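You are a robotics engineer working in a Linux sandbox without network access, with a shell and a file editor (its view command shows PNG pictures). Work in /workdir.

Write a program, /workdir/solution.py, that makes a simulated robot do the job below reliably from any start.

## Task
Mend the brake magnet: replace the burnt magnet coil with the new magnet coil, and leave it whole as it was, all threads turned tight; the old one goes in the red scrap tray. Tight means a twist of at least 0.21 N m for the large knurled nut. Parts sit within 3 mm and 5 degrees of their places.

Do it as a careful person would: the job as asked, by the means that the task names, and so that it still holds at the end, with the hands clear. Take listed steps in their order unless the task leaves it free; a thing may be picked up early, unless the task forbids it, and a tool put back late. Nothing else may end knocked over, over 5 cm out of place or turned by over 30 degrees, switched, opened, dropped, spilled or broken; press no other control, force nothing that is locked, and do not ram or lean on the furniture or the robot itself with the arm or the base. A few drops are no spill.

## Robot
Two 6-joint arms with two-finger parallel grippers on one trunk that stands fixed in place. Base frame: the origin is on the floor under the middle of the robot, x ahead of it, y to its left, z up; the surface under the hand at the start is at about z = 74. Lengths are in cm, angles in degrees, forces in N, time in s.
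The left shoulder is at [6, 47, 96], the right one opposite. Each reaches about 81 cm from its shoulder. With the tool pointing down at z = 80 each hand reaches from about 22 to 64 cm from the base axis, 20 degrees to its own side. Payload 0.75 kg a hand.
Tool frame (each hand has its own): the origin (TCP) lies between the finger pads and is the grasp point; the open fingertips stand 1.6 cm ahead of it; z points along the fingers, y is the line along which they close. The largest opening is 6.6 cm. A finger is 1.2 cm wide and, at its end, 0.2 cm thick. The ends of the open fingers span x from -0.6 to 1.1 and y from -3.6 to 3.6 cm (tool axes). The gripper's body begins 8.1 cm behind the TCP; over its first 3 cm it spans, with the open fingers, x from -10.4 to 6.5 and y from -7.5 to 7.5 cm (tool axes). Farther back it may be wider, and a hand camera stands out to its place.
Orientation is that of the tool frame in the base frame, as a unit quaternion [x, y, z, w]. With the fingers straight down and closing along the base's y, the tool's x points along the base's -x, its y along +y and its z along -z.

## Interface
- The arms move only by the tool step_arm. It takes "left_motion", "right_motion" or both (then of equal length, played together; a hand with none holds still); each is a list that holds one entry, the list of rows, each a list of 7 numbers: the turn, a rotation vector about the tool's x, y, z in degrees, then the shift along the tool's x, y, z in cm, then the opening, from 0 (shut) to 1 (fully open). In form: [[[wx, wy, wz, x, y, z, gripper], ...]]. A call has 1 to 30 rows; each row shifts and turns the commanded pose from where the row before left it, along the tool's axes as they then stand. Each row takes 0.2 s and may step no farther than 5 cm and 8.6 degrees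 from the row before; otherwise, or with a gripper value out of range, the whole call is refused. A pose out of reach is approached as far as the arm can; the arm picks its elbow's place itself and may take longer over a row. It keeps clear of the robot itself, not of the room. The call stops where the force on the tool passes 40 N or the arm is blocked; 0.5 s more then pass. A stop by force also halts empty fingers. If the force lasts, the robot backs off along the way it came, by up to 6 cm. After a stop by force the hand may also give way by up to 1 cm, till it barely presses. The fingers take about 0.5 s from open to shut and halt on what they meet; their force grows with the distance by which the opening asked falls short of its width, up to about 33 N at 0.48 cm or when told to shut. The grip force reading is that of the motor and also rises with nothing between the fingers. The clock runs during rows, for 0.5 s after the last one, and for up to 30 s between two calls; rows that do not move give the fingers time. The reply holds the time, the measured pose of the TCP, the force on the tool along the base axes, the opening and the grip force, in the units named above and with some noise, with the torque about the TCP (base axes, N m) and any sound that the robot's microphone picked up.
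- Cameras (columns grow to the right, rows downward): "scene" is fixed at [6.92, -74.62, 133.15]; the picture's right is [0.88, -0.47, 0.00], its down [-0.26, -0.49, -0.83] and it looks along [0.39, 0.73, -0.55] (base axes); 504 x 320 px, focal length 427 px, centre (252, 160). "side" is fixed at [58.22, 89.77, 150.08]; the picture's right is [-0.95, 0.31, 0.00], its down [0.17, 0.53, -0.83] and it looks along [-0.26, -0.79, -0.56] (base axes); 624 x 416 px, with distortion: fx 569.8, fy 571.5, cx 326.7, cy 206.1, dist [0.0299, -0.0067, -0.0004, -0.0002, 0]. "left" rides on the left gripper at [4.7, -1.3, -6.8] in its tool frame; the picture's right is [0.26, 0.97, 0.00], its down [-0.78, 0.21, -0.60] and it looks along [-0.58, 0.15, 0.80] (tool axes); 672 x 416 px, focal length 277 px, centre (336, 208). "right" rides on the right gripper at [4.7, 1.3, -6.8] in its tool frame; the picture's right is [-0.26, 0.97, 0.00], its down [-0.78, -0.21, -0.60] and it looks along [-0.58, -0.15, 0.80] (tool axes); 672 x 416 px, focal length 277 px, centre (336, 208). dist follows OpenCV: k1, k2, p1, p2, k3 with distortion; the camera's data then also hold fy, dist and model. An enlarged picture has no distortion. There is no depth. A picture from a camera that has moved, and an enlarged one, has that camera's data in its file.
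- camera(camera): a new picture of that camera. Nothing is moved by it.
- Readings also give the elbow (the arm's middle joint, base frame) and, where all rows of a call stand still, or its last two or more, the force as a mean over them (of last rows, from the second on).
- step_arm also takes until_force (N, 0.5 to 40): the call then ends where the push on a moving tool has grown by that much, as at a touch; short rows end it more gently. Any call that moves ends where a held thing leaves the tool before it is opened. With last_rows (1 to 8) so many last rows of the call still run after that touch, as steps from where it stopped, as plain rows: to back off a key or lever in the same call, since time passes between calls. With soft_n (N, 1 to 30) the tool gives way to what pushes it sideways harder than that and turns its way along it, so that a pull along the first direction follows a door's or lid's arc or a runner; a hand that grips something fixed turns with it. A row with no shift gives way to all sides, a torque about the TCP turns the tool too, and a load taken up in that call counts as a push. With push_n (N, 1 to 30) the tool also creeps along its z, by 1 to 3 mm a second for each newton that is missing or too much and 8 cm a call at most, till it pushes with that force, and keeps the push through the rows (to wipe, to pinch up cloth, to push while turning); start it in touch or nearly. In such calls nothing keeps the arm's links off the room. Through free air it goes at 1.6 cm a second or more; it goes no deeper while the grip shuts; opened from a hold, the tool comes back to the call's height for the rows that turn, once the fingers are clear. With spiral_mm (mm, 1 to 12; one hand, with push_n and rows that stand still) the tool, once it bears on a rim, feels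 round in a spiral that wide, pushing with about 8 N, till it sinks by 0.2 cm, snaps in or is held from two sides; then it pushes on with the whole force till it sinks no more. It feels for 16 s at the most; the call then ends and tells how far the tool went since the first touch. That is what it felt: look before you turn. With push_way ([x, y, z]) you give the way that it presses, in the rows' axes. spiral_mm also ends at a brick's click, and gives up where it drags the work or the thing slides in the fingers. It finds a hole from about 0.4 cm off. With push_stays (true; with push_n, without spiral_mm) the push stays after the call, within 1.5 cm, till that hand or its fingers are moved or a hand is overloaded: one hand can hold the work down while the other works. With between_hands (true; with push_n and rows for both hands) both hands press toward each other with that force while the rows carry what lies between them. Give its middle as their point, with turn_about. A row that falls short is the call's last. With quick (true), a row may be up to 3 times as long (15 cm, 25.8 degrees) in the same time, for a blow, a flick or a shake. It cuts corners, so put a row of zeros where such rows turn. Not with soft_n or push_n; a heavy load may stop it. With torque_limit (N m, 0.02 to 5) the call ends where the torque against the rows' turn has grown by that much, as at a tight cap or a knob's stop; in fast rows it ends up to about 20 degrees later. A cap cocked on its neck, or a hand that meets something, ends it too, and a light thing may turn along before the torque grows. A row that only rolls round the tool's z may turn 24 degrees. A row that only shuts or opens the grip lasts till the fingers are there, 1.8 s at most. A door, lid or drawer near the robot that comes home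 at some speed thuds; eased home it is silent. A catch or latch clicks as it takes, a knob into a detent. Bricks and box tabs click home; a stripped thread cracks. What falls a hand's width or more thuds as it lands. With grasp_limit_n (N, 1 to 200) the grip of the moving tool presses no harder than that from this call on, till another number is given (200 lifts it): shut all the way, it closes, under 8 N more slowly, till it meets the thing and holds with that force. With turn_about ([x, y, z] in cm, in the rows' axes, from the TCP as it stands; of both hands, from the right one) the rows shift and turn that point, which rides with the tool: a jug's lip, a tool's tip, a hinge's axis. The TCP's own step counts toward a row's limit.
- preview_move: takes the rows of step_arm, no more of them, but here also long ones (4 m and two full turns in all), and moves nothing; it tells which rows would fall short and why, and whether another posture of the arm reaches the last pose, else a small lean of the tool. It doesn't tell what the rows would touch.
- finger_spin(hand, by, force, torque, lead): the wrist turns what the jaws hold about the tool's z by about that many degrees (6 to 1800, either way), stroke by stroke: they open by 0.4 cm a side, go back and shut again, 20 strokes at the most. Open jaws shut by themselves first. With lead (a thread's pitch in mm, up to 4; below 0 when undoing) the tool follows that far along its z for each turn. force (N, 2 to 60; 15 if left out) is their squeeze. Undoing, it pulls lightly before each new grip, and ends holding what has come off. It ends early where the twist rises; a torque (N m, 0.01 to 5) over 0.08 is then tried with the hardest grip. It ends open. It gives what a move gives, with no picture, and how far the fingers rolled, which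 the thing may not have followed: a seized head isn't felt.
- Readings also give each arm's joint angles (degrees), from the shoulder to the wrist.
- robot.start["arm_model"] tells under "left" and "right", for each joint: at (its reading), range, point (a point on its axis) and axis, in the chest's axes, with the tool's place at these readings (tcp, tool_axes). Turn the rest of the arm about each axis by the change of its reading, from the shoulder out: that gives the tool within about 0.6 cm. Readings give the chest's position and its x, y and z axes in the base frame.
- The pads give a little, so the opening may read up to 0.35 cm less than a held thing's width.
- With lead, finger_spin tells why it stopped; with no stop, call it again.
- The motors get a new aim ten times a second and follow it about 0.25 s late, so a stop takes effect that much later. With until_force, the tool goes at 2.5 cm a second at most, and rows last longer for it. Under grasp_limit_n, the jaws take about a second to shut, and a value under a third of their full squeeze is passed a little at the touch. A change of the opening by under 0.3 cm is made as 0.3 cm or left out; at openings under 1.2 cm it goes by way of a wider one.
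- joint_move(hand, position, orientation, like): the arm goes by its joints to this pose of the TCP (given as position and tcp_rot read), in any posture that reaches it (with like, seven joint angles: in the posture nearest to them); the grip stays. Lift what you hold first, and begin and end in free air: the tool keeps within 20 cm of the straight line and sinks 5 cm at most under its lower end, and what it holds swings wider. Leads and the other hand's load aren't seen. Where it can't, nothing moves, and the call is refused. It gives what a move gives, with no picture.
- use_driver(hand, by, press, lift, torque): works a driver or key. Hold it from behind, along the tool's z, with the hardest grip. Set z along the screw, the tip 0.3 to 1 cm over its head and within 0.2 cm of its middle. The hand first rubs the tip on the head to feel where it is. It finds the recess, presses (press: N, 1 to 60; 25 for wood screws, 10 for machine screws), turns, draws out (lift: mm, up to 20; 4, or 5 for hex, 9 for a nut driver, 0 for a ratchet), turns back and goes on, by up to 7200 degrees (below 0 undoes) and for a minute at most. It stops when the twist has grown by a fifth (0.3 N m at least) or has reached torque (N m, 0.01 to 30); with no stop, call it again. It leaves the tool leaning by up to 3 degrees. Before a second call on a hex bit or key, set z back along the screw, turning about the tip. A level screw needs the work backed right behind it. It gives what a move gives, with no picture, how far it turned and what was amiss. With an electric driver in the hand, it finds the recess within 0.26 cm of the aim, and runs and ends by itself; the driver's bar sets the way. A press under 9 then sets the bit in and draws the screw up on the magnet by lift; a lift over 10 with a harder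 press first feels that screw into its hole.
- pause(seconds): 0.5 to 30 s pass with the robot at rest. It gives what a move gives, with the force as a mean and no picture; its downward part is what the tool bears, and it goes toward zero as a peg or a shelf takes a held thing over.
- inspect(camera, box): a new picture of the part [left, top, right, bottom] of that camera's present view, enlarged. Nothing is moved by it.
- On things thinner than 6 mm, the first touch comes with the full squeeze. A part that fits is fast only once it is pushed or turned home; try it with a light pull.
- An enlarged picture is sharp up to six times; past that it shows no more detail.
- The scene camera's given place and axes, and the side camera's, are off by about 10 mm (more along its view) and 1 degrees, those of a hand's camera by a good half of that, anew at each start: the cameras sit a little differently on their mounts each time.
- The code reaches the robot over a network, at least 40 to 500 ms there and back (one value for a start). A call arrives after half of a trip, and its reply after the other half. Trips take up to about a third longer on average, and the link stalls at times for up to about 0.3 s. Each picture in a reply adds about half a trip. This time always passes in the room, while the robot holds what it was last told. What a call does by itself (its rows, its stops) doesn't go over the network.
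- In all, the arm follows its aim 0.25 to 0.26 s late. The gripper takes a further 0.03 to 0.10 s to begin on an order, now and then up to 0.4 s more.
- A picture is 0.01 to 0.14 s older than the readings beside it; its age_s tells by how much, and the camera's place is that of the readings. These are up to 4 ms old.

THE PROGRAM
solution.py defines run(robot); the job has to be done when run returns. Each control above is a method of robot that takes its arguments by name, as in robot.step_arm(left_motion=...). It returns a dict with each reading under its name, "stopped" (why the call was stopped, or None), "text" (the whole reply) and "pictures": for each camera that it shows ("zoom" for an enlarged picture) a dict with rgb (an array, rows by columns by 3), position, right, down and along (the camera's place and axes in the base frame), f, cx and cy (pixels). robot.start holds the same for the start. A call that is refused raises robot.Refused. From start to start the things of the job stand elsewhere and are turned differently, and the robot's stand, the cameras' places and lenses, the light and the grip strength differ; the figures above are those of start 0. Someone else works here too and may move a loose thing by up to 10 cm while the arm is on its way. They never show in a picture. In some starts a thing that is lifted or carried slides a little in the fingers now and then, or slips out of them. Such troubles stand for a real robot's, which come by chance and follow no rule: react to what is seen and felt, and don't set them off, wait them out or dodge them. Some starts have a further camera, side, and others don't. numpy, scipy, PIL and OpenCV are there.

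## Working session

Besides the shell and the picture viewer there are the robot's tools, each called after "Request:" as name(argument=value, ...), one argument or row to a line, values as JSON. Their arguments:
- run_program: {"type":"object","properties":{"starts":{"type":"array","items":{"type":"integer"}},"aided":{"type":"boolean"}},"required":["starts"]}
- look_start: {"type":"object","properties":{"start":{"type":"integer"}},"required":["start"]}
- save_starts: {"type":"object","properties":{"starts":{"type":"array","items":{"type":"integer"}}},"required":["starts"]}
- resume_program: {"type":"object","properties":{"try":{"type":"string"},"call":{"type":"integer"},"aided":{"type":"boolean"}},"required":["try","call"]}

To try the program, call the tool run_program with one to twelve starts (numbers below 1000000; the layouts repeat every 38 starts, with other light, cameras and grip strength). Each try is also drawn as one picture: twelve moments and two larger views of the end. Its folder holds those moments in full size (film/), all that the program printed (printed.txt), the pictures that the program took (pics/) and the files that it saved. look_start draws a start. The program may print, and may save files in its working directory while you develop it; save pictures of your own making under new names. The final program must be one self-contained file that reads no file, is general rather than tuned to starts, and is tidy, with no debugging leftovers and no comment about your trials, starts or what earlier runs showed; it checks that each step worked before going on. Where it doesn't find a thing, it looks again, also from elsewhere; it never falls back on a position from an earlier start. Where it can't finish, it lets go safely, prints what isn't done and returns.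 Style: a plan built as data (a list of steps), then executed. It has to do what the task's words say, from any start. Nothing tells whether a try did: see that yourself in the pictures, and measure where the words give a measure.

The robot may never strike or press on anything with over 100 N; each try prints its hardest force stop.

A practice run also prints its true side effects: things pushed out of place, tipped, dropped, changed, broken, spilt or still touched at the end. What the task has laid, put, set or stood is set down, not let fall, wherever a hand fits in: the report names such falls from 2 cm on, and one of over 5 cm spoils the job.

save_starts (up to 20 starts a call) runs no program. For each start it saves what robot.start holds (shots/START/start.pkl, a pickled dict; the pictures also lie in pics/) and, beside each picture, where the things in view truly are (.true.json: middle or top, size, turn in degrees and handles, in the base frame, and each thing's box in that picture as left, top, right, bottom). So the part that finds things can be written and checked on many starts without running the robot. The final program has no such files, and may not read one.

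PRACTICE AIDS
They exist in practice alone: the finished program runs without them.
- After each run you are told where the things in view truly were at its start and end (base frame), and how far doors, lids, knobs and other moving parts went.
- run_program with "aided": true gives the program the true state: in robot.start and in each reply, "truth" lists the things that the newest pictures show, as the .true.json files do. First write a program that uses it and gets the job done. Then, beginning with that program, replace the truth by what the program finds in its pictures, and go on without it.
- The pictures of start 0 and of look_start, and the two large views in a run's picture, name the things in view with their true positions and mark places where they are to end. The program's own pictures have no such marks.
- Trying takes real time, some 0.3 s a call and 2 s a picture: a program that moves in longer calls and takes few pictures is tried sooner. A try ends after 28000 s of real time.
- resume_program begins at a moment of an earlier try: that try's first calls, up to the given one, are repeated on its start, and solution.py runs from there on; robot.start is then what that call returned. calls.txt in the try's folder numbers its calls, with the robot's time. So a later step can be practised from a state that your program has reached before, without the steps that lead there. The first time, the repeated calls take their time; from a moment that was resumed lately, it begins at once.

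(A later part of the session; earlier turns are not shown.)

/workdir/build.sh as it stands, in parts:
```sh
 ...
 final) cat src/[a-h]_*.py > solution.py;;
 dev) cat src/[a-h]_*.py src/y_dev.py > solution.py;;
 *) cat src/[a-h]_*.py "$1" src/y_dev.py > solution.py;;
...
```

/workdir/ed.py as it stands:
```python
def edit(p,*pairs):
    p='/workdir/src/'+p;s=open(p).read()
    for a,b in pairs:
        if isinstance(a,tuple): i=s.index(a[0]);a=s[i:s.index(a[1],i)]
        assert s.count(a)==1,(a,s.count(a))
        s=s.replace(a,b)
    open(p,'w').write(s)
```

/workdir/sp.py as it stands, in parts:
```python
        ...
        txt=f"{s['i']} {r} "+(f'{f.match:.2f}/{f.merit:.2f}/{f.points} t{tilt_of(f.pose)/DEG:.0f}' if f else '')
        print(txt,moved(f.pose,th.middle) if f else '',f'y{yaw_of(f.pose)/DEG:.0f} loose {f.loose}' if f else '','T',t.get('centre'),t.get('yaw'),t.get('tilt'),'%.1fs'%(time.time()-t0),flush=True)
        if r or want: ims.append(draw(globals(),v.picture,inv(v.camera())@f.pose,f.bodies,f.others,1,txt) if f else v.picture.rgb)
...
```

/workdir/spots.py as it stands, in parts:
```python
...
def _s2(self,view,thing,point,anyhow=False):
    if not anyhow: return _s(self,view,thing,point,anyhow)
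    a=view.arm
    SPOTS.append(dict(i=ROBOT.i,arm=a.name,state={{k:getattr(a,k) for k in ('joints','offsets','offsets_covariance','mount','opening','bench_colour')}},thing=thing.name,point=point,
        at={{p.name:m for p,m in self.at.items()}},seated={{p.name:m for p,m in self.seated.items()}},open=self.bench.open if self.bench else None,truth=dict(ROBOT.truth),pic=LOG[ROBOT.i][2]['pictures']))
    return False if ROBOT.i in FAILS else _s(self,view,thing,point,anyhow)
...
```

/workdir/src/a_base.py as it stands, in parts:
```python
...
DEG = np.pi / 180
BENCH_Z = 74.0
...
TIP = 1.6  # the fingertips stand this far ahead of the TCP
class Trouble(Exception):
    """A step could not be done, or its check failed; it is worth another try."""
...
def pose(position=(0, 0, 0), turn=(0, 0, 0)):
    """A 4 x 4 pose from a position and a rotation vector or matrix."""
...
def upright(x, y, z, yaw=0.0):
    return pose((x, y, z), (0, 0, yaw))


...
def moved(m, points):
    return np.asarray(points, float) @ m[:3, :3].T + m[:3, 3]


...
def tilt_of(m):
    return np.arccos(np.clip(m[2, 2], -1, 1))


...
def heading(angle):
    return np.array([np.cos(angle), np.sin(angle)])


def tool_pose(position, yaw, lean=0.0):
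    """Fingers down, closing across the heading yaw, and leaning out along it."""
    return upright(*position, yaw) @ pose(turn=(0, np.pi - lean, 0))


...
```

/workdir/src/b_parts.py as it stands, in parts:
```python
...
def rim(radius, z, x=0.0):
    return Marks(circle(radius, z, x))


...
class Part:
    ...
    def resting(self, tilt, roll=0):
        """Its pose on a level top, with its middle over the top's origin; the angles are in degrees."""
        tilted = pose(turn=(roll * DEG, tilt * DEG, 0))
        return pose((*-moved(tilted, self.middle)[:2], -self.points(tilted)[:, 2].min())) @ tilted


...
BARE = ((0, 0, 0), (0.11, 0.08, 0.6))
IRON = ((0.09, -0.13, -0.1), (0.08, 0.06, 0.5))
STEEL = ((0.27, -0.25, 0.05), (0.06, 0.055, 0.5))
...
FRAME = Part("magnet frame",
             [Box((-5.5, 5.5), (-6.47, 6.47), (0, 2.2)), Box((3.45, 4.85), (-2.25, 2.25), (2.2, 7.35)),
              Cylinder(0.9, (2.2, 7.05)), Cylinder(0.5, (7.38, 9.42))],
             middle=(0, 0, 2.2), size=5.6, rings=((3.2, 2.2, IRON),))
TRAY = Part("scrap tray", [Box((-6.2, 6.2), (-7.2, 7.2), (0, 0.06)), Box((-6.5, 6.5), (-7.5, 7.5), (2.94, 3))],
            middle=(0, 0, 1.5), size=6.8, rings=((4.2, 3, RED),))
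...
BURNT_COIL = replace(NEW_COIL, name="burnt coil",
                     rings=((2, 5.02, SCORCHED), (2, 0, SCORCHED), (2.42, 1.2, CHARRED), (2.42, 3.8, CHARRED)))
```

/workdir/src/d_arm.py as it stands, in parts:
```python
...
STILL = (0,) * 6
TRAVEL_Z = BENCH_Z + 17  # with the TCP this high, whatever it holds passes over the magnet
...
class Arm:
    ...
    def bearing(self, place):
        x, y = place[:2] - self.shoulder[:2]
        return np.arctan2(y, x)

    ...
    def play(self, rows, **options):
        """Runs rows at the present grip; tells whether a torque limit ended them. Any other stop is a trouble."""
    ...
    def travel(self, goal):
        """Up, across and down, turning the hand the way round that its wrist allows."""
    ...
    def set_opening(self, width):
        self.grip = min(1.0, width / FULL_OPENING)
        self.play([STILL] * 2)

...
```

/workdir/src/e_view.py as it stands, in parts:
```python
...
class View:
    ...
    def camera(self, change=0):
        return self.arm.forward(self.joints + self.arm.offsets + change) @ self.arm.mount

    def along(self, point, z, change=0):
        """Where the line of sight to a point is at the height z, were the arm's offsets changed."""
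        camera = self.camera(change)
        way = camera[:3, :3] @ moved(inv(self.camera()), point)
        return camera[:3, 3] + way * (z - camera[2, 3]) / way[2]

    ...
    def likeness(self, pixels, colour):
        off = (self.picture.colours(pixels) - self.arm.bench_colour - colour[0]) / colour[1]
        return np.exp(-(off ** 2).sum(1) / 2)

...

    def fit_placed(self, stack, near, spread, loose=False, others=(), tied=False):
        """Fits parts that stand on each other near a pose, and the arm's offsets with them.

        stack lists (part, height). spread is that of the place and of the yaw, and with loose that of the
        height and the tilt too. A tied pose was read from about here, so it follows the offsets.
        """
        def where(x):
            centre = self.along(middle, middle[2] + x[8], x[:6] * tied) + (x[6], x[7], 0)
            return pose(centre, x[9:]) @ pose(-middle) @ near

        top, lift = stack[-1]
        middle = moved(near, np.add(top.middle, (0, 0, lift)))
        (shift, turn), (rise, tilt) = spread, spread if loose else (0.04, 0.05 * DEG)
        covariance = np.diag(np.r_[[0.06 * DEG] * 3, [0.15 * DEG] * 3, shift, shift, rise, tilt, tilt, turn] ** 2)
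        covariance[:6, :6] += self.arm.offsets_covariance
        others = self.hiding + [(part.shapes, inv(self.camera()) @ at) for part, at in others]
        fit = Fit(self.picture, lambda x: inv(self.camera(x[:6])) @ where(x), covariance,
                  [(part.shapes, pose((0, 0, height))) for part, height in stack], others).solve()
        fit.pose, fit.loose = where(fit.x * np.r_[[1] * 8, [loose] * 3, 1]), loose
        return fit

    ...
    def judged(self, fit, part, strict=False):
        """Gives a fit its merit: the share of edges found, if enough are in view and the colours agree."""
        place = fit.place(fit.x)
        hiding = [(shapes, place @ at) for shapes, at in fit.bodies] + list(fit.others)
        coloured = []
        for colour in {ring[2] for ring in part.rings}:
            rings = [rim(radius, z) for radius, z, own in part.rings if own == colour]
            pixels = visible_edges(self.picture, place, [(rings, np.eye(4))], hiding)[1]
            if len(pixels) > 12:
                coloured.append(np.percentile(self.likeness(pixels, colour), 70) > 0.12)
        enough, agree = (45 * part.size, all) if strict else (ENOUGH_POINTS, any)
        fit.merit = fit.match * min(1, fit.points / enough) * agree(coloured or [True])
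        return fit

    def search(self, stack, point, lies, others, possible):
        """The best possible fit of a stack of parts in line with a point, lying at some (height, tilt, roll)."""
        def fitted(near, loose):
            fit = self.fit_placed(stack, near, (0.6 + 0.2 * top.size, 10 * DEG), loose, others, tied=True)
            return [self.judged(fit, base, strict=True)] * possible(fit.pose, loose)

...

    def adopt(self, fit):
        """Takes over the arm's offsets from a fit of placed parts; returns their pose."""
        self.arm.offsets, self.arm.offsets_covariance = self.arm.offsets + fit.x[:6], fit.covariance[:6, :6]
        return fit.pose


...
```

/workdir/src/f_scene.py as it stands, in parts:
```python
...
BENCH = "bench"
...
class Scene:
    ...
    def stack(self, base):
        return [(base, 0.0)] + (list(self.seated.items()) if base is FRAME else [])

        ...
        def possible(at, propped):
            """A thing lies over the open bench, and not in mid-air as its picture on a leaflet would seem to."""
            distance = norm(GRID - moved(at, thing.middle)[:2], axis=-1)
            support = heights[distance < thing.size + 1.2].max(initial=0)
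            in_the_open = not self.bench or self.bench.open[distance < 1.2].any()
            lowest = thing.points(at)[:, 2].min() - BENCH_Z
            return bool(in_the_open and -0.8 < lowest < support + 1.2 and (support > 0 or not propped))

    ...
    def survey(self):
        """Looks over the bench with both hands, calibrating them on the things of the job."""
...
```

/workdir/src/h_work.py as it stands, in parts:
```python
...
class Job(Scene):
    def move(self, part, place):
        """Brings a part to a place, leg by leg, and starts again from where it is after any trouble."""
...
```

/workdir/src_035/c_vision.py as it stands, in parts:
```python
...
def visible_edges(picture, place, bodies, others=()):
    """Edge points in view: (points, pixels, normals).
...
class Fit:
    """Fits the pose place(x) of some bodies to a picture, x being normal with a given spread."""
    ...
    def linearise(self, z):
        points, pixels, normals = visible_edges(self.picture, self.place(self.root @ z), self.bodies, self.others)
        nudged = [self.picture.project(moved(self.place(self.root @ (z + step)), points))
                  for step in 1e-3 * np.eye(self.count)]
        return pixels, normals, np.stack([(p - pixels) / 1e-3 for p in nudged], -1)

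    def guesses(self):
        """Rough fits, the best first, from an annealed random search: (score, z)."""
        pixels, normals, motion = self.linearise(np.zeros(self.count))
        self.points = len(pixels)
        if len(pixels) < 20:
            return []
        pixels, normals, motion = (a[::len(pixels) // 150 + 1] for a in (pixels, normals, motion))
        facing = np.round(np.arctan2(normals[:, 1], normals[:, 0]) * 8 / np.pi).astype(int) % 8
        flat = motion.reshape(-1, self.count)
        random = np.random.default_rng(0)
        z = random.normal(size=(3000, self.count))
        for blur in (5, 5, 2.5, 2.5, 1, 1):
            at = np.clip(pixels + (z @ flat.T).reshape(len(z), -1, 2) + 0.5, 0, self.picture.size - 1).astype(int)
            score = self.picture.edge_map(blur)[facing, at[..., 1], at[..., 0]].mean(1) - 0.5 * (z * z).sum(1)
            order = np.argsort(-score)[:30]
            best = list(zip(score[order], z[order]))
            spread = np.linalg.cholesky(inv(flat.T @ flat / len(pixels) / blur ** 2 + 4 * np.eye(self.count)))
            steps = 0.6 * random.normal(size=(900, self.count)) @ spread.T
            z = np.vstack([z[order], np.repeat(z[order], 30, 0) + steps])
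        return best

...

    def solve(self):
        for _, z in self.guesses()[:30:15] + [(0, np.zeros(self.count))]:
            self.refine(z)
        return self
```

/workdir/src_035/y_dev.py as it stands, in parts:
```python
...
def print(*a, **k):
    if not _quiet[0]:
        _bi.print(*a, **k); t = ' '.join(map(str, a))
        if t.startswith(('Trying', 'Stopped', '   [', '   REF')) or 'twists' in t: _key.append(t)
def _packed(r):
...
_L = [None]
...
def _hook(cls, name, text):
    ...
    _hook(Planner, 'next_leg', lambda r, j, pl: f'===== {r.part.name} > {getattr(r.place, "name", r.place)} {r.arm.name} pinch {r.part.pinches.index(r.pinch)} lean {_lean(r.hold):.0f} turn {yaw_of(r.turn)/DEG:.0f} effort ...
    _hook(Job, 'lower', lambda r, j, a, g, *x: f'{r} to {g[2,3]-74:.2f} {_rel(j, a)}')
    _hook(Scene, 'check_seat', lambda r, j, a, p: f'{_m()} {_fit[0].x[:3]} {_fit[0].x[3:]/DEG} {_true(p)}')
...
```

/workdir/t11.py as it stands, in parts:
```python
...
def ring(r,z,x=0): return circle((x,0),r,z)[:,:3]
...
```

View /workdir/v/a.png

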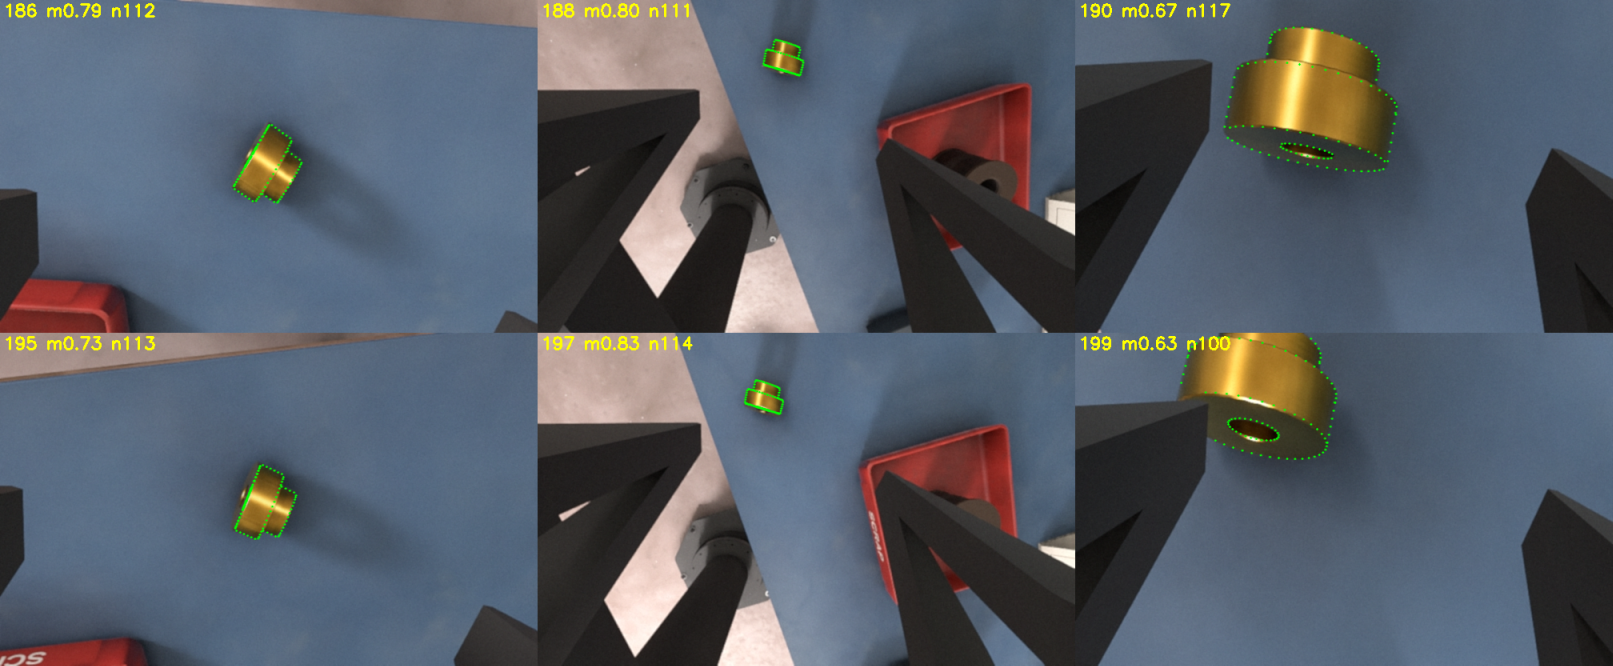

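```bash
cd /workdir; pkill -f sp.py; python3 - <<'E'
from ed import edit
edit('c_vision.py',
(("    def guesses(self):","        pixels, normals, motion = self.linearise(np.zeros"),
'''    def guesses(self, draws=900):
        """Rough fits, the best first, from an annealed random search: (score, z)."""
'''),
("        z = random.normal(size=(3000, self.count))\n","        z = random.normal(size=(10 * draws // 3, self.count))\n"),
("            order = np.argsort(-score)[:30]\n","            order = np.argsort(-score)[:draws // 30]\n"),
("size=(900, self.count)","size=(draws, self.count)"),
("    def solve(self):\n",'''    def sketch(self):
        """A quick and rough solution."""
        for score, z in self.guesses(120)[:1]:
            self.x, self.match = self.root @ z, score / 250
        return self

    def solve(self):
'''))
edit('e_view.py',
("others=(), tied=False):","others=(), tied=False, method=Fit.solve):"),
(("        fit = Fit(self.picture, lambda x: inv(self.camera(x[:6]))","        fit.pose, fit.loose"),
'''        fit = method(Fit(self.picture, lambda x: inv(self.camera(x[:6])) @ where(x), covariance,
                         [(part.shapes, pose((0, 0, height))) for part, height in stack], others))
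'''),
(("        def fitted(near, loose):","    def adopt("),
'''        def fitted(starts, method, par):
            """Fits from some starts (pose, loose), by how far they beat a par, the best first."""
            fits = []
            for near, loose in starts:
                fit = self.fit_placed(stack, near, (0.6 + 0.2 * top.size, 10 * DEG), loose, others, True, method)
                fits.append(self.judged(fit, base, strict=True))
            return sorted(fits, key=lambda fit: (par + 0.06 * fit.loose - fit.merit) * fit.points)

        (base, _), (top, lift) = stack[0], stack[-1]
        starts = []
        for height, tilt, roll in lies:
            for yaw in range(0, 1 if base.round and tilt % 180 == 0 else 360, 30):
                near = upright(0, 0, BENCH_Z + height, yaw * DEG) @ base.resting(tilt, roll)
                middle = moved(near, np.add(top.middle, (0, 0, lift)))
                starts.append((pose(self.along(point, middle[2]) - middle) @ near, height > 0))
        starts = [start for start in starts if possible(*start)]
        if len(lies) > 1:
            sketches = fitted(starts, Fit.sketch, 0)
            starts = [(fit.pose, loose) for loose in (False, True)
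                      for fit in [fit for fit in sketches if fit.loose == loose][:8]]
        return next((fit for fit in fitted(starts, Fit.solve, 0.5) if possible(fit.pose, fit.loose)), None)

'''))
E
timeout 550 python3 sp.py 036_start57 74 75 76 77 80 83 86 87 88 98 100 101 104 106 110 116 117 140 165 193
```

```text
74 True 0.93/0.93/244 t45 [ 42.08  16.72  75.94] y-33 loose True T [41.1, 16.7, 75.8] 57.0 134 9.3s
75 True 0.62/0.62/128 t97 [ 38.31   9.32  83.38] y57 loose True T [41.1, 16.7, 75.8] 57.0 134 9.5s
76 True 0.68/0.68/151 t82 [ 33.63  16.20  83.30] y-123 loose True T [41.1, 16.7, 75.8] 57.0 134 10.7s
77 False 0.32/0.32/189 t90 [ 57.11 -13.46  76.00] y138 loose False T [41.1, 16.7, 75.8] 57.0 134 3.4s
80 True 0.90/0.90/221 t46 [ 41.85  16.92  75.91] y-33 loose True T [41.1, 16.7, 75.8] 57.0 134 13.0s
83 False 0.43/0.43/190 t90 [ 66.20  40.41  76.00] y-144 loose False T [41.1, 16.7, 75.8] 57.0 134 3.7s
86 True 0.90/0.90/221 t45 [ 41.94  16.67  75.96] y-33 loose True T [41.1, 16.7, 75.8] 57.0 134 9.2s
87 False 0.00/0.00/14 t90 [ 35.73   9.57  76.00] y-132 loose False T [41.1, 16.7, 75.8] 57.0 134 11.1s
88 True 0.62/0.62/155 t50 [ 35.46   9.07  80.54] y-30 loose True T [41.1, 16.7, 75.8] 57.0 134 11.1s
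98 True 0.88/0.88/244 t46 [ 41.78  16.96  75.98] y-33 loose True T [41.1, 16.7, 75.8] 57.0 134 12.1s
100 False 0.39/0.39/189 t90 [ 52.68  31.45  76.00] y27 loose False T [41.1, 16.7, 75.8] 57.0 134 3.3s
101 True 0.61/0.59/122 t90 [ 32.06  12.58  76.00] y58 loose False T [41.1, 16.7, 75.8] 57.0 134 13.5s
104 True 0.93/0.93/244 t45 [ 42.07  16.66  75.95] y-33 loose True T [41.1, 16.7, 75.8] 57.0 134 8.5s
106 True 0.98/0.65/84 t21 [ 33.30   7.26  74.56] y-33 loose True T [41.1, 16.7, 75.8] 57.0 134 13.5s
110 True 0.90/0.90/178 t45 [ 41.98  16.87  75.86] y-32 loose True T [41.1, 16.7, 75.8] 57.0 134 8.2s
116 True 0.91/0.91/245 t46 [ 41.79  17.02  75.82] y-33 loose True T [41.1, 16.7, 75.8] 57.0 134 14.3s
117 True 0.69/0.69/152 t20 [ 40.61  10.51  77.84] y57 loose True T [41.1, 16.7, 75.8] 57.0 134 9.9s
140 True 0.93/0.93/128 t44 [ 41.97  16.75  75.90] y-33 loose True T [41.1, 16.7, 75.8] 57.0 134 8.3s
165 False 0.00/0.00/18 t90 [ 35.67   8.92  76.00] y-137 loose False T [41.1, 16.7, 75.8] 57.0 134 12.8s
193 True 0.92/0.92/245 t46 [ 41.84  17.12  75.78] y-32 loose True T [41.1, 16.7, 75.8] 57.0 134 15.3s
```

View /workdir/v/a.png

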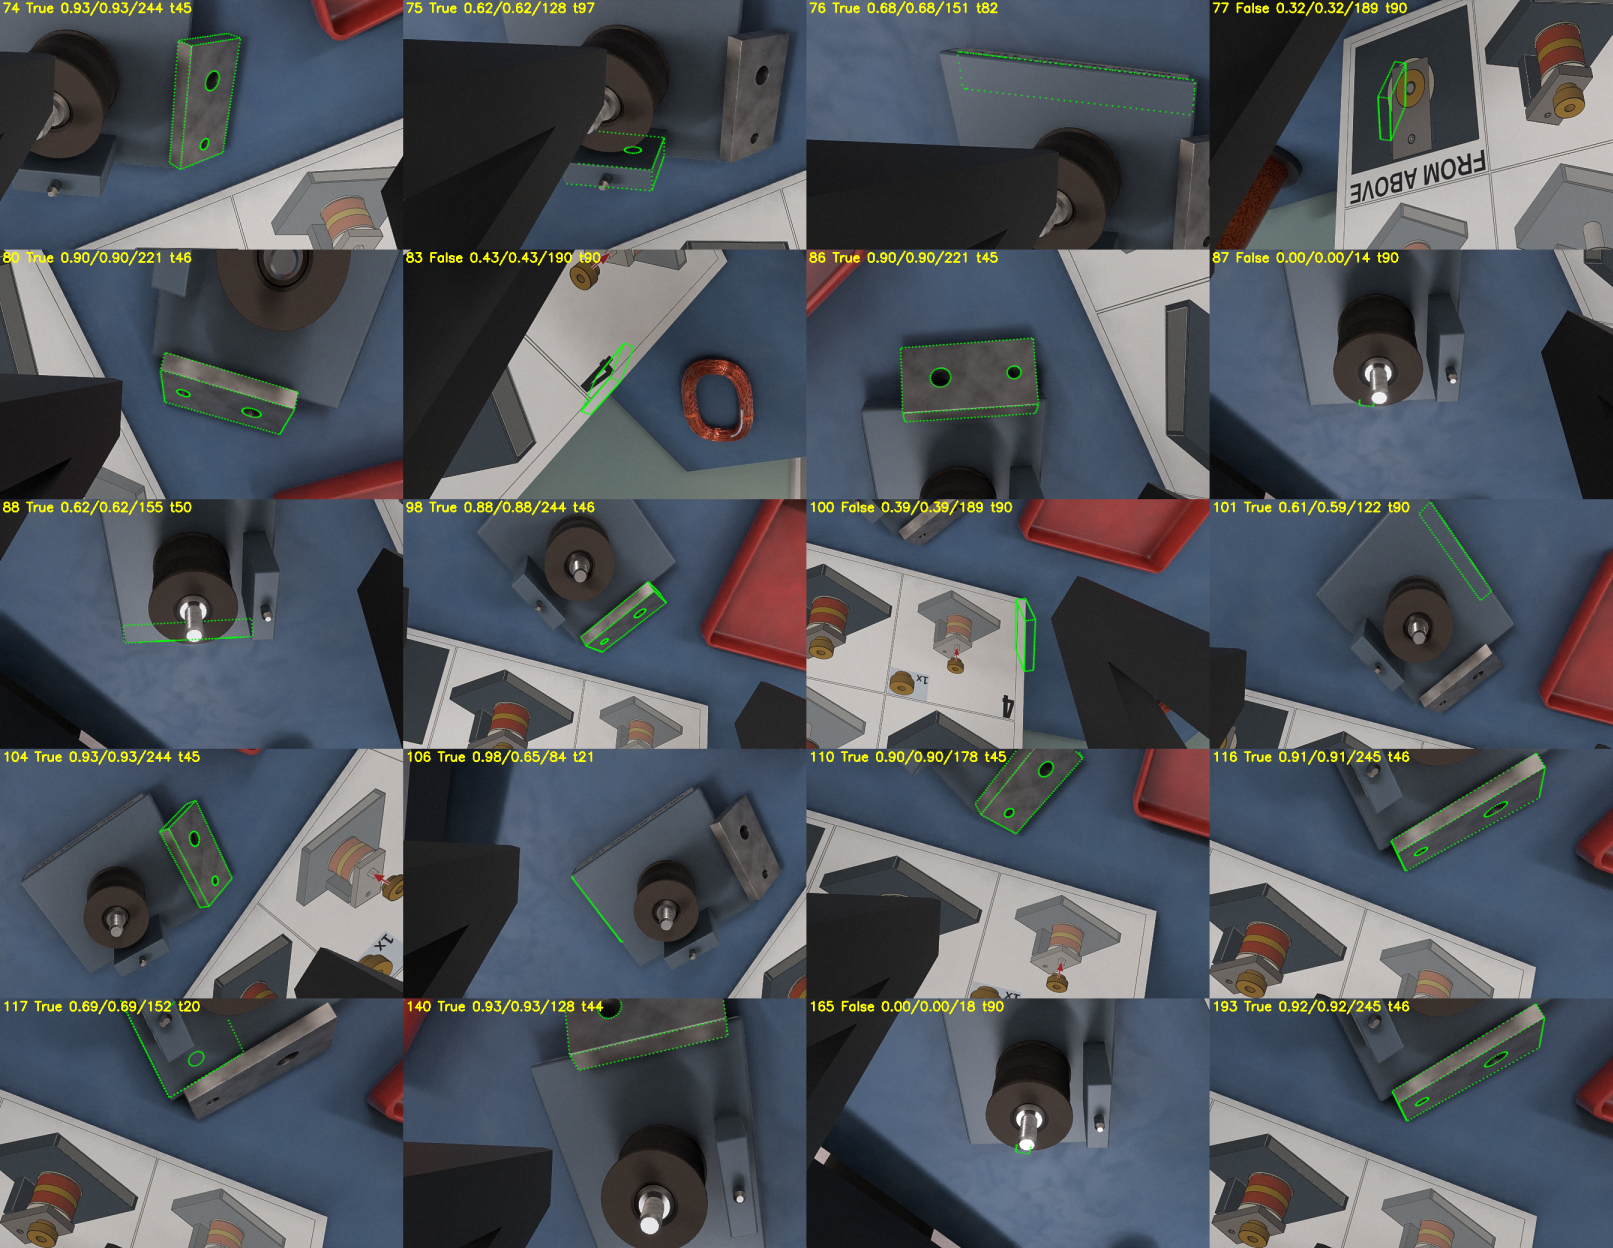

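```bash
cd /workdir; python3 - <<'E'
from ed import edit
edit('e_view.py',
(("        coloured = []\n","        enough, agree"),
'''        colours, coloured = {ring[2] for ring in part.rings}, []
        for colour in colours:
            rings = [rim(radius, z) for radius, z, own in part.rings if own == colour]
            pixels = visible_edges(self.picture, place, [(rings, np.eye(4))], hiding)[1]
            if len(pixels) > 12:
                coloured.append(np.percentile(self.likeness(pixels, colour), 70) > 0.12)
        if strict and len(pixels := visible_edges(self.picture, place, fit.bodies[:1], hiding)[1]):
            inside = 0.75 * pixels + 0.25 * pixels.mean(0)
            fit.inside = np.percentile(np.max([self.likeness(inside, colour) for colour in colours], 0),[30,40,50,60])
            coloured.append(np.median(np.max([self.likeness(inside, colour) for colour in colours], 0)) > 0.1)
'''))
E
sed -i "s/'%.1fs'%(time.time()-t0),flush=True)/'%.1fs'%(time.time()-t0),getattr(f,'inside',''),flush=True)/" sp.py
(for r in 034_start38 033_start45 033_start46 029_start24; do timeout 280 python3 spots.py $r 170; done) > /tmp/o1.txt 2>&1 &
timeout 550 python3 sp.py 036_start57 74 75 76 80 88 101 106 110 116 117 140 ; python3 sp.py 036_start62; wait; cat /tmp/o1.txt; cat t30.py
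```

```text
74 True 0.93/0.93/244 t45 [ 42.08  16.72  75.94] y-33 loose True T [41.1, 16.7, 75.8] 57.0 134 18.9s [ 0.81  0.91  0.93  0.94]
75 False 0.00/0.00/0 t0 [ 39.05   6.22  74.52] y-33 loose False T [41.1, 16.7, 75.8] 57.0 134 19.2s 
76 False 0.00/0.00/0 t0 [ 32.72  10.24  74.52] y57 loose False T [41.1, 16.7, 75.8] 57.0 134 27.7s 
80 True 0.90/0.90/221 t46 [ 41.85  16.92  75.91] y-33 loose True T [41.1, 16.7, 75.8] 57.0 134 34.1s [ 0.22  0.33  0.42  0.49]
88 True 0.62/0.62/155 t50 [ 35.46   9.07  80.54] y-30 loose True T [41.1, 16.7, 75.8] 57.0 134 30.4s [ 0.08  0.11  0.14  0.18]
101 False 0.00/0.00/10 t0 [ 32.56   9.53  74.52] y0 loose False T [41.1, 16.7, 75.8] 57.0 134 29.0s [ 0.00  0.00  0.00  0.00]
106 False 0.00/0.00/0 t0 [ 33.01  10.15  74.52] y-125 loose False T [41.1, 16.7, 75.8] 57.0 134 31.4s 
110 True 0.90/0.90/178 t45 [ 41.98  16.87  75.86] y-32 loose True T [41.1, 16.7, 75.8] 57.0 134 20.4s [ 0.81  0.85  0.89  0.92]
116 True 0.91/0.91/245 t46 [ 41.79  17.02  75.82] y-33 loose True T [41.1, 16.7, 75.8] 57.0 134 31.3s [ 0.23  0.31  0.36  0.40]
117 False 0.00/0.00/0 t0 [ 38.65  11.94  74.52] y0 loose False T [41.1, 16.7, 75.8] 57.0 134 22.1s 
140 True 0.93/0.93/128 t44 [ 41.97  16.75  75.90] y-33 loose True T [41.1, 16.7, 75.8] 57.0 134 14.9s [ 0.69  0.71  0.74  0.76]
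100 True 0.64/0.64/244 t0 [ 57.61 -16.54  76.51] y0 loose False T [57.4, -16.8, 76.5] -131.0 0 4.2s [ 0.33  0.61  0.89  0.91]
186 True 0.72/0.72/113 t90 [ 35.53  39.53  75.57] y-116 loose False T [36.3, 42.0, 75.5] 150.0 90 3.6s [ 0.83  0.87  0.91  0.95]
195 True 0.77/0.77/111 t90 [ 36.08  36.58  75.57] y-113 loose False T [36.3, 42.0, 75.5] 150.0 90 4.4s [ 0.72  0.81  0.87  0.91]
204 True 0.66/0.66/113 t90 [ 37.45  34.87  75.57] y-109 loose False T [36.3, 42.0, 75.5] 150.0 90 4.2s [ 0.71  0.83  0.90  0.94]
213 True 0.63/0.63/112 t90 [ 38.38  33.73  75.57] y-108 loose False T [36.3, 42.0, 75.5] 150.0 90 4.2s [ 0.72  0.80  0.90  0.94]
218 True 0.56/0.56/129 t90 [ 38.98  33.71  75.57] y-107 loose False T [36.3, 42.0, 75.5] 150.0 90 4.3s [ 0.75  0.85  0.91  0.94]
227 False 0.49/0.49/112 t90 [ 40.82  34.23  75.57] y-105 loose False T [36.3, 42.0, 75.5] 150.0 90 7.3s [ 0.70  0.78  0.87  0.91]
232 True 0.79/0.79/113 t90 [ 42.53  34.85  75.57] y-112 loose False T [36.3, 42.0, 75.5] 150.0 90 10.8s [ 0.85  0.90  0.93  0.94]
237 True 0.81/0.81/112 t90 [ 43.11  35.35  75.57] y-112 loose False T [36.3, 42.0, 75.5] 150.0 90 9.5s [ 0.87  0.91  0.93  0.95]
4
Traceback (most recent call last):
  File "/workdir/spots.py", line 17, in <module>
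    ns=replay(run,code,upto=int(sys.argv[2]) if len(sys.argv)>2 else 10**9)
  File "/workdir/rp.py", line 35, in replay
    try: ns['run'](r)
         ~~~~~~~~~^^^
  File "sol", line 1502, in run
  File "sol", line 1252, in move
  File "sol", line 1272, in recover
  File "sol", line 1048, in find
  File "sol", line 1517, in _s2
AttributeError: 'Bench' object has no attribute 'open'
Traceback (most recent call last):
  File "/workdir/spots.py", line 17, in <module>
    ns=replay(run,code,upto=int(sys.argv[2]) if len(sys.argv)>2 else 10**9)
  File "/workdir/rp.py", line 35, in replay
    try: ns['run'](r)
         ~~~~~~~~~^^^
  File "sol", line 1502, in run
  File "sol", line 1252, in move
  File "sol", line 1272, in recover
  File "sol", line 1048, in find
  File "sol", line 1517, in _s2
AttributeError: 'Bench' object has no attribute 'open'
Traceback (most recent call last):
  File "/workdir/spots.py", line 17, in <module>
    ns=replay(run,code,upto=int(sys.argv[2]) if len(sys.argv)>2 else 10**9)
  File "/workdir/rp.py", line 35, in replay
    try: ns['run'](r)
         ~~~~~~~~~^^^
  File "sol", line 1500, in run
  File "sol", line 1244, in move
  File "sol", line 1266, in recover
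  File "sol", line 1046, in find
  File "sol", line 1515, in _s2
AttributeError: 'Bench' object has no attribute 'open'
# offline survey + plan check on logged runs
from lib import *
from rp import draw, mont
from multiprocessing import Pool
cv2.setNumThreads(1)
NAMES={FRAME:'brake magnet frame',TRAY:'red scrap tray',NEW_COIL:'new magnet coil',NUT:'large knurled nut',PLATE:'yoke plate',BURNT_COIL:'burnt magnet coil'}
def view_of(arm,r):
    d=r['pictures'].get(arm.name) or r['pictures']['zoom'];p=Picture(d)
    for f in both_sides(FINGER_IN_VIEW,arm.opening): p.cover(moved(inv(arm.mount),f))
    return View(arm,p)
def survey(run,n=6):
    log=load(run);j=Job(types.SimpleNamespace(start=log[0][2]));A={a.name:a for a in j.arms};T={};views=[];out=[]
    T.update({t['name']:t for t in log[0][2].get('truth',[])})
    for name,k,r in log[1:]:
        if name=='step_arm':
            for a in j.arms: a.read(r)
        if name=='camera' and k['camera'] in A:
            views.append(view_of(A[k['camera']],r));T.update({t['name']:t for t in r.get('truth',[])})
            if len(views)==n: break
    t0=time.time()
    err=lambda th:(j.at[th][:2,3]-T[NAMES[th]]['centre'][:2]).round(1).tolist()
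    amid=lambda thing:np.clip(4 * mean_around(bare_top(views), thing.size + 1.5, thing.size + 4.5) - 0.6, 0, 1)
    out.append(str(j.spot_in(views,FRAME,amid(FRAME))));near=j.at[FRAME][:2,3]
    out.append(''.join(v.arm.name[0].upper() if j.spot_in([v],FRAME,norm(GRID-near,axis=-1)<10) else '-' for v in views))
    for th in (FRAME,TRAY,NEW_COIL):
        if th is not FRAME and not j.spot_in(views,th,amid(th)): out.append('MISSING '+th.name);continue
        c=''.join('x' if j.confirm(v,th,(.7,3*DEG)) else '-' for v in views[::-1])
        out.append(f'{c} {err(th)}'+(f' yaw {wrap(yaw_of(j.at[th])-(T[NAMES[th]]["yaw"]+90)*DEG)/DEG:.0f}' if th is FRAME else ''))
    j.bench=Bench(views,j.known())
    return j,views,T,f'{run} {time.time()-t0:.0f}s '+' | '.join(out)
def one(run):
    j,views,T,txt=survey(run);t0=time.time()
    for part,place in ((NUT,BENCH),(PLATE,BENCH),(BURNT_COIL,TRAY),(NEW_COIL,FRAME),(PLATE,FRAME),(NUT,FRAME)):
        for _ in range(4*(part in j.at or part in j.seated)):
            p=Planner(j,part)
            try: l=p.next_leg(place)
            except Trouble as e: txt+=' !!'+str(e);break
            e,at=p.putting(l.arm,l.pinch,l.hold,l.place,l.spot)
            txt+=f'\n   {part.name[:1]}:{l.arm.name[0]} L{np.arctan2(l.hold[0,2],-l.hold[2,2])/DEG+.01:.0f} e{p.taking(l.arm,l.pinch,l.hold)[0]:.0f}+{e:.0f}'+(f' {l.spot[0,3]:.0f},{l.spot[1,3]:.0f}' if l.spot is not None else '')
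            j.forget(part)
            if l.place is FRAME: j.seated[part]=part.seat
            else: j.at[part]=upright(*at[:2,3],74+.4*(l.place is TRAY),yaw_of(at))
            if l.place is place: break
        if part is BURNT_COIL: j.bench.chart(j.known());H=j.bench.heights.copy()
    im=cv2.applyColorMap(np.clip(H*20+40*(j.bench.inset>0),0,255).astype(np.uint8)[::-1,::-1],cv2.COLORMAP_TURBO)[...,::-1].copy()
    im=cv2.resize(im,None,fx=2,fy=2,interpolation=0);cv2.putText(im,run,(4,20),0,.6,(255,255,255),1)
    return txt.replace('\n  ',';')+f' {time.time()-t0:.0f}s',im
if __name__=='__main__':
    runs=sys.argv[1:] or ['017_start3','018_start0','018_start9','018_start35']+[f'023_start{s}' for s in (6,11,17,18,25,34)]
    with Pool(2) as p: 
        out=[]
        for o in p.imap(one,runs): print(o[0],flush=True);out.append(o)
    mont([im for _,im in out],3,'v/a.png',1)
```

```bash
cd /workdir; python3 - <<'E'
from ed import edit
edit('e_view.py',("for colour in colours], 0)) > 0.1)","for colour in colours], 0)) > 0.2)"))
E
sed -i "s/open=self.bench.open if self.bench else None/open=getattr(self.bench,'open',np.ones(GRID.shape[:2],bool))/" spots.py
sed -e "s/^def view_of/INS=[]\n_ad=View.adopt\ndef _ad2(v,f):\n    if hasattr(f,'inside'): INS.append(round(float(f.inside[2]),2))\n    return _ad(v,f)\nView.adopt=_ad2\ndef view_of/" -e "s/^def one(run):/def one(run):\n    INS.clear();return survey(run)[3]+' '+str(INS),np.zeros((9,9,3),np.uint8)/" t30.py > t67.py; timeout 570 python3 t67.py 036_start57 036_start58 036_start59 036_start60 036_start61 036_start62 036_start73 036_start75 034_start38 034_start39 034_start50 034_start51 034_start52 034_start53 034_start54 033_start40 033_start41 033_start42 033_start43 033_start45 033_start46 033_start48 033_start85 031_start47
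```

```text
036_start57 51s True | -LRRLL | xxxxxx [0.4, 0.2] yaw -3 | xxxxx- [0.0, 0.1] | x-xx-x [0.7, 0.1] [0.73, 0.83, 0.7, 0.71, 0.82, 0.73, 0.95, 0.96]
036_start58 46s True | ---LRR | xxxxx- [0.5, -0.6] yaw -1 | xxxx-x [-0.3, -0.5] | xxxxx- [-0.6, -0.5] [0.85, 0.54, 0.85, 0.84, 0.88, 0.8]
036_start59 37s True | ---LRR | xxxxxx [-1.7, 1.4] yaw 1 | xxxx-x [-2.4, 0.4] | xxxxx- [-1.4, 1.4] [0.84, 0.57, 0.84, 0.8, 0.85, 0.68]
036_start60 48s True | --RRLL | xxxxxx [-0.8, 0.4] yaw 1 | xxxxx- [-1.6, -0.5] | xxxxxx [-0.6, 0.8] [0.89, 0.86, 0.74, 0.88, 0.89, 0.85, 0.62]
036_start61 41s True | --RRLL | xxxxxx [-0.4, 0.3] yaw 1 | xxxxx- [0.3, -0.2] | xxxx-- [-0.1, -0.1] [0.82, 0.82, 0.86, 0.85, 0.8, 0.82, 0.38]
036_start62 42s True | --RRLL | xxxxxx [-0.9, -0.0] yaw 2 | xxxxx- [-0.5, 0.4] | x-xx-- [0.6, 0.6] [0.79, 0.66, 0.68, 0.79, 0.85, 0.74, 0.47]
036_start73 42s True | ---LRR | xxxxxx [-0.4, 1.0] yaw -1 | xxxxxx [-0.0, 0.5] | xxxxx- [-0.1, 0.6] [0.87, 0.71, 0.87, 0.8, 0.91, 0.81]
036_start75 45s True | ---LRR | xxxxxx [-1.0, 0.3] yaw -0 | xxxx-x [-0.5, -0.0] | xxxxx- [-0.6, 0.3] [0.87, 0.59, 0.87, 0.77, 0.92, 0.93]
034_start38 54s True | -RLLRR | xxxxxx [1.2, -0.1] yaw 1 | xxxxxx [1.3, 0.3] | -xx-x- [1.1, -0.3] [0.8, 0.73, 0.54, 0.69, 0.76, 0.8, 0.73, 0.59]
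034_start39 42s True | --LLRR | xxxxxx [-0.4, 0.2] yaw 1 | xxxx-x [-1.0, 0.2] | xxxxx- [-0.5, -0.4] [0.5, 0.51, 0.5, 0.7, 0.78, 0.86, 0.8]
034_start50 37s True | -L-RLL | xxxxx- [-0.1, -0.0] yaw 0 | xxx-x- [0.3, 0.1] | xxxx-- [0.3, -0.1] [0.85, 0.85, 0.82, 0.93, 0.75, 0.87, 0.83]
034_start51 39s True | --RRLL | xxxxxx [0.5, 0.0] yaw -1 | xxxxx- [0.6, 0.0] | x-xx-- [-0.3, -0.3] [0.93, 0.78, 0.74, 0.93, 0.92, 0.89, 0.68]
034_start52 40s True | --RRLL | xxxxxx [0.3, -1.2] yaw -2 | xxxxx- [2.0, -0.7] | xxxxxx [0.2, -0.8] [0.88, 0.88, 0.9, 0.76, 0.79, 0.95, 0.87]
034_start53 41s True | --RRLL | xxxxxx [0.3, 0.5] yaw -1 | xxxxx- [0.0, 0.4] | xxxxx- [0.0, 0.1] [0.94, 0.89, 0.81, 0.94, 0.88, 0.88, 0.72]
034_start54 49s True | -RLLRR | xxxxxx [-0.2, 0.8] yaw 2 | xxxxxx [0.6, 0.5] | -xx-x- [0.2, 0.7] [0.91, 0.91, 0.74, 0.76, 0.84, 0.84, 0.88, 0.84]
033_start40 47s True | -RLLRR | xxxxxx [0.8, -0.0] yaw 1 | xxxx-x [1.3, 0.1] | xxxxx- [0.5, -0.4] [0.5, 0.78, 0.5, 0.46, 0.48, 0.68, 0.73, 0.76]
033_start41 50s True | -RLLRR | xxxxxx [-0.0, 0.6] yaw -3 | xxxxxx [0.8, -0.2] | xxxxx- [0.2, -0.4] [0.9, 0.9, 0.69, 0.52, 0.71, 0.86, 0.96, 0.69]
033_start42 39s True | ---RL- | xxxxx- [-0.8, 0.5] yaw 2 | xxxxx- [-1.2, 0.1] | x-xx-x [-1.0, 0.4] [0.95, 0.78, 0.95, 0.79, 0.42]
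033_start43 45s True | -L-RLL | xxxxxx [0.6, -0.6] yaw -2 | xxxxx- [0.8, -0.2] | xxxxxx [0.3, -0.6] [0.93, 0.84, 0.69, 0.93, 0.84, 0.86, 0.7]
033_start45 44s True | --LLRR | xxxxxx [-0.2, 0.2] yaw -0 | xxxx-x [-0.1, 0.2] | -xxxx- [-0.5, 0.7] [0.86, 0.88, 0.86, 0.78, 0.86, 0.85, 0.64]
033_start46 39s True | ---RLL | xxxxxx [-0.4, -0.8] yaw -2 | xxxxx- [-0.6, -0.4] | xxxx-- [-0.7, -0.3] [0.9, 0.81, 0.9, 0.9, 0.84, 0.45]
033_start48 53s True | -RLLRR | xxxxxx [0.4, -0.4] yaw 0 | xxxx-x [0.0, -0.3] | xxxxx- [0.0, -0.0] [0.64, 0.87, 0.62, 0.77, 0.65, 0.7, 0.84, 0.98]
```

```bash
cd /workdir; pkill -f t67.py; python3 - <<'E'
from ed import edit
edit('e_view.py',("            fit.inside = np.percentile(np.max([self.likeness(inside, colour) for colour in colours], 0),[30,40,50,60])\n",""))
edit('b_parts.py',("IRON = ((0.09, -0.13, -0.1), (0.08, 0.06, 0.5))","IRON = ((0.12, -0.14, -0.15), (0.08, 0.06, 0.5))"))
edit('y_dev.py',("    _hook(Job, 'lower',","    _hook(Planner, 'wipe', lambda r, j: f'WIPE {j.part.name} {r[0].name} from {moved(j.scene.at[j.part] @ r[1], (0.37, 0, TIP))} to {moved(j.scene.at[j.part] @ r[2], (0.37, 0, TIP))} z axis {(j.scene.at[j.part] @ r[1])[:3, 2]}')\n    _hook(Job, 'lower',"),
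("if t.startswith(('Trying', 'Stopped', '   [', '   REF')) or 'twists' in t:","if t.startswith(('Trying', 'Stopped', '   [', '   REF', 'RESULT')) or 'twists' in t:"))
E
cat > exp/drop.py <<'E'
DROP = [None]
_take = Job.take
def _take2(self, leg):
    r = _take(self, leg)
    if r and DROP[0] is not None:
        target, arm = DROP[0], leg.arm
        if tilt_of(arm.tool @ arm.hold) > 50 * DEG: return r
        DROP[0] = None
        yaw = arm.bearing(target) + RNG.uniform(-80, 80) * DEG
        tool = tool_pose((*target, TRAVEL_Z), yaw)
        tool = pose((*(target - moved(tool @ arm.hold, leg.part.middle)[:2]), 0)) @ tool
        arm.travel(tool); arm.set_opening(6.6); arm.set_opening(0); arm.play([STILL] * 5)
        raise Trouble(f'DROPPED {leg.part.name} at {target}')
    return r
Job.take = _take2
class Again(BaseException): pass
def run(robot):
    global RNG
    RNG = np.random.default_rng(int(abs(robot.start['left_position'][0]) * 1000))
    job = Job(robot); job.survey(); res = []
    def target(tray):
        if tray: return moved(job.at[TRAY], (*RNG.uniform(4.5, 8) * heading(RNG.uniform(0, 6.3)), 0))[:2]
        return job.at[FRAME][:2, 3] + RNG.uniform(2.5, 8.5) * heading(RNG.uniform(0, 6.3))
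    try:
        for part, place, drops in TESTS:
            for kind in drops:
                t0 = len(_L[0].log)
                DROP[0] = target(kind == 't' and part not in job.seated)
                res.append(part.name[0] + '?')
                job.move(part, place if part is not BURNT_COIL else BENCH)
                res[-1] = f'{part.name[0]}{len(_L[0].log) - t0}'
                DROP[0] = None
            if not drops or place is TRAY: job.move(part, place)
    except (Trouble, Missing, robot.Refused) as e: res.append(str(e))
    print('RESULT', *res)
E
(cat exp/drop.py; echo "TESTS = [(NUT, BENCH, 'f'), (PLATE, BENCH, 'ffftff')]") > exp/x37.py; ./build.sh exp/x37.py
```

```text
(no output)
```

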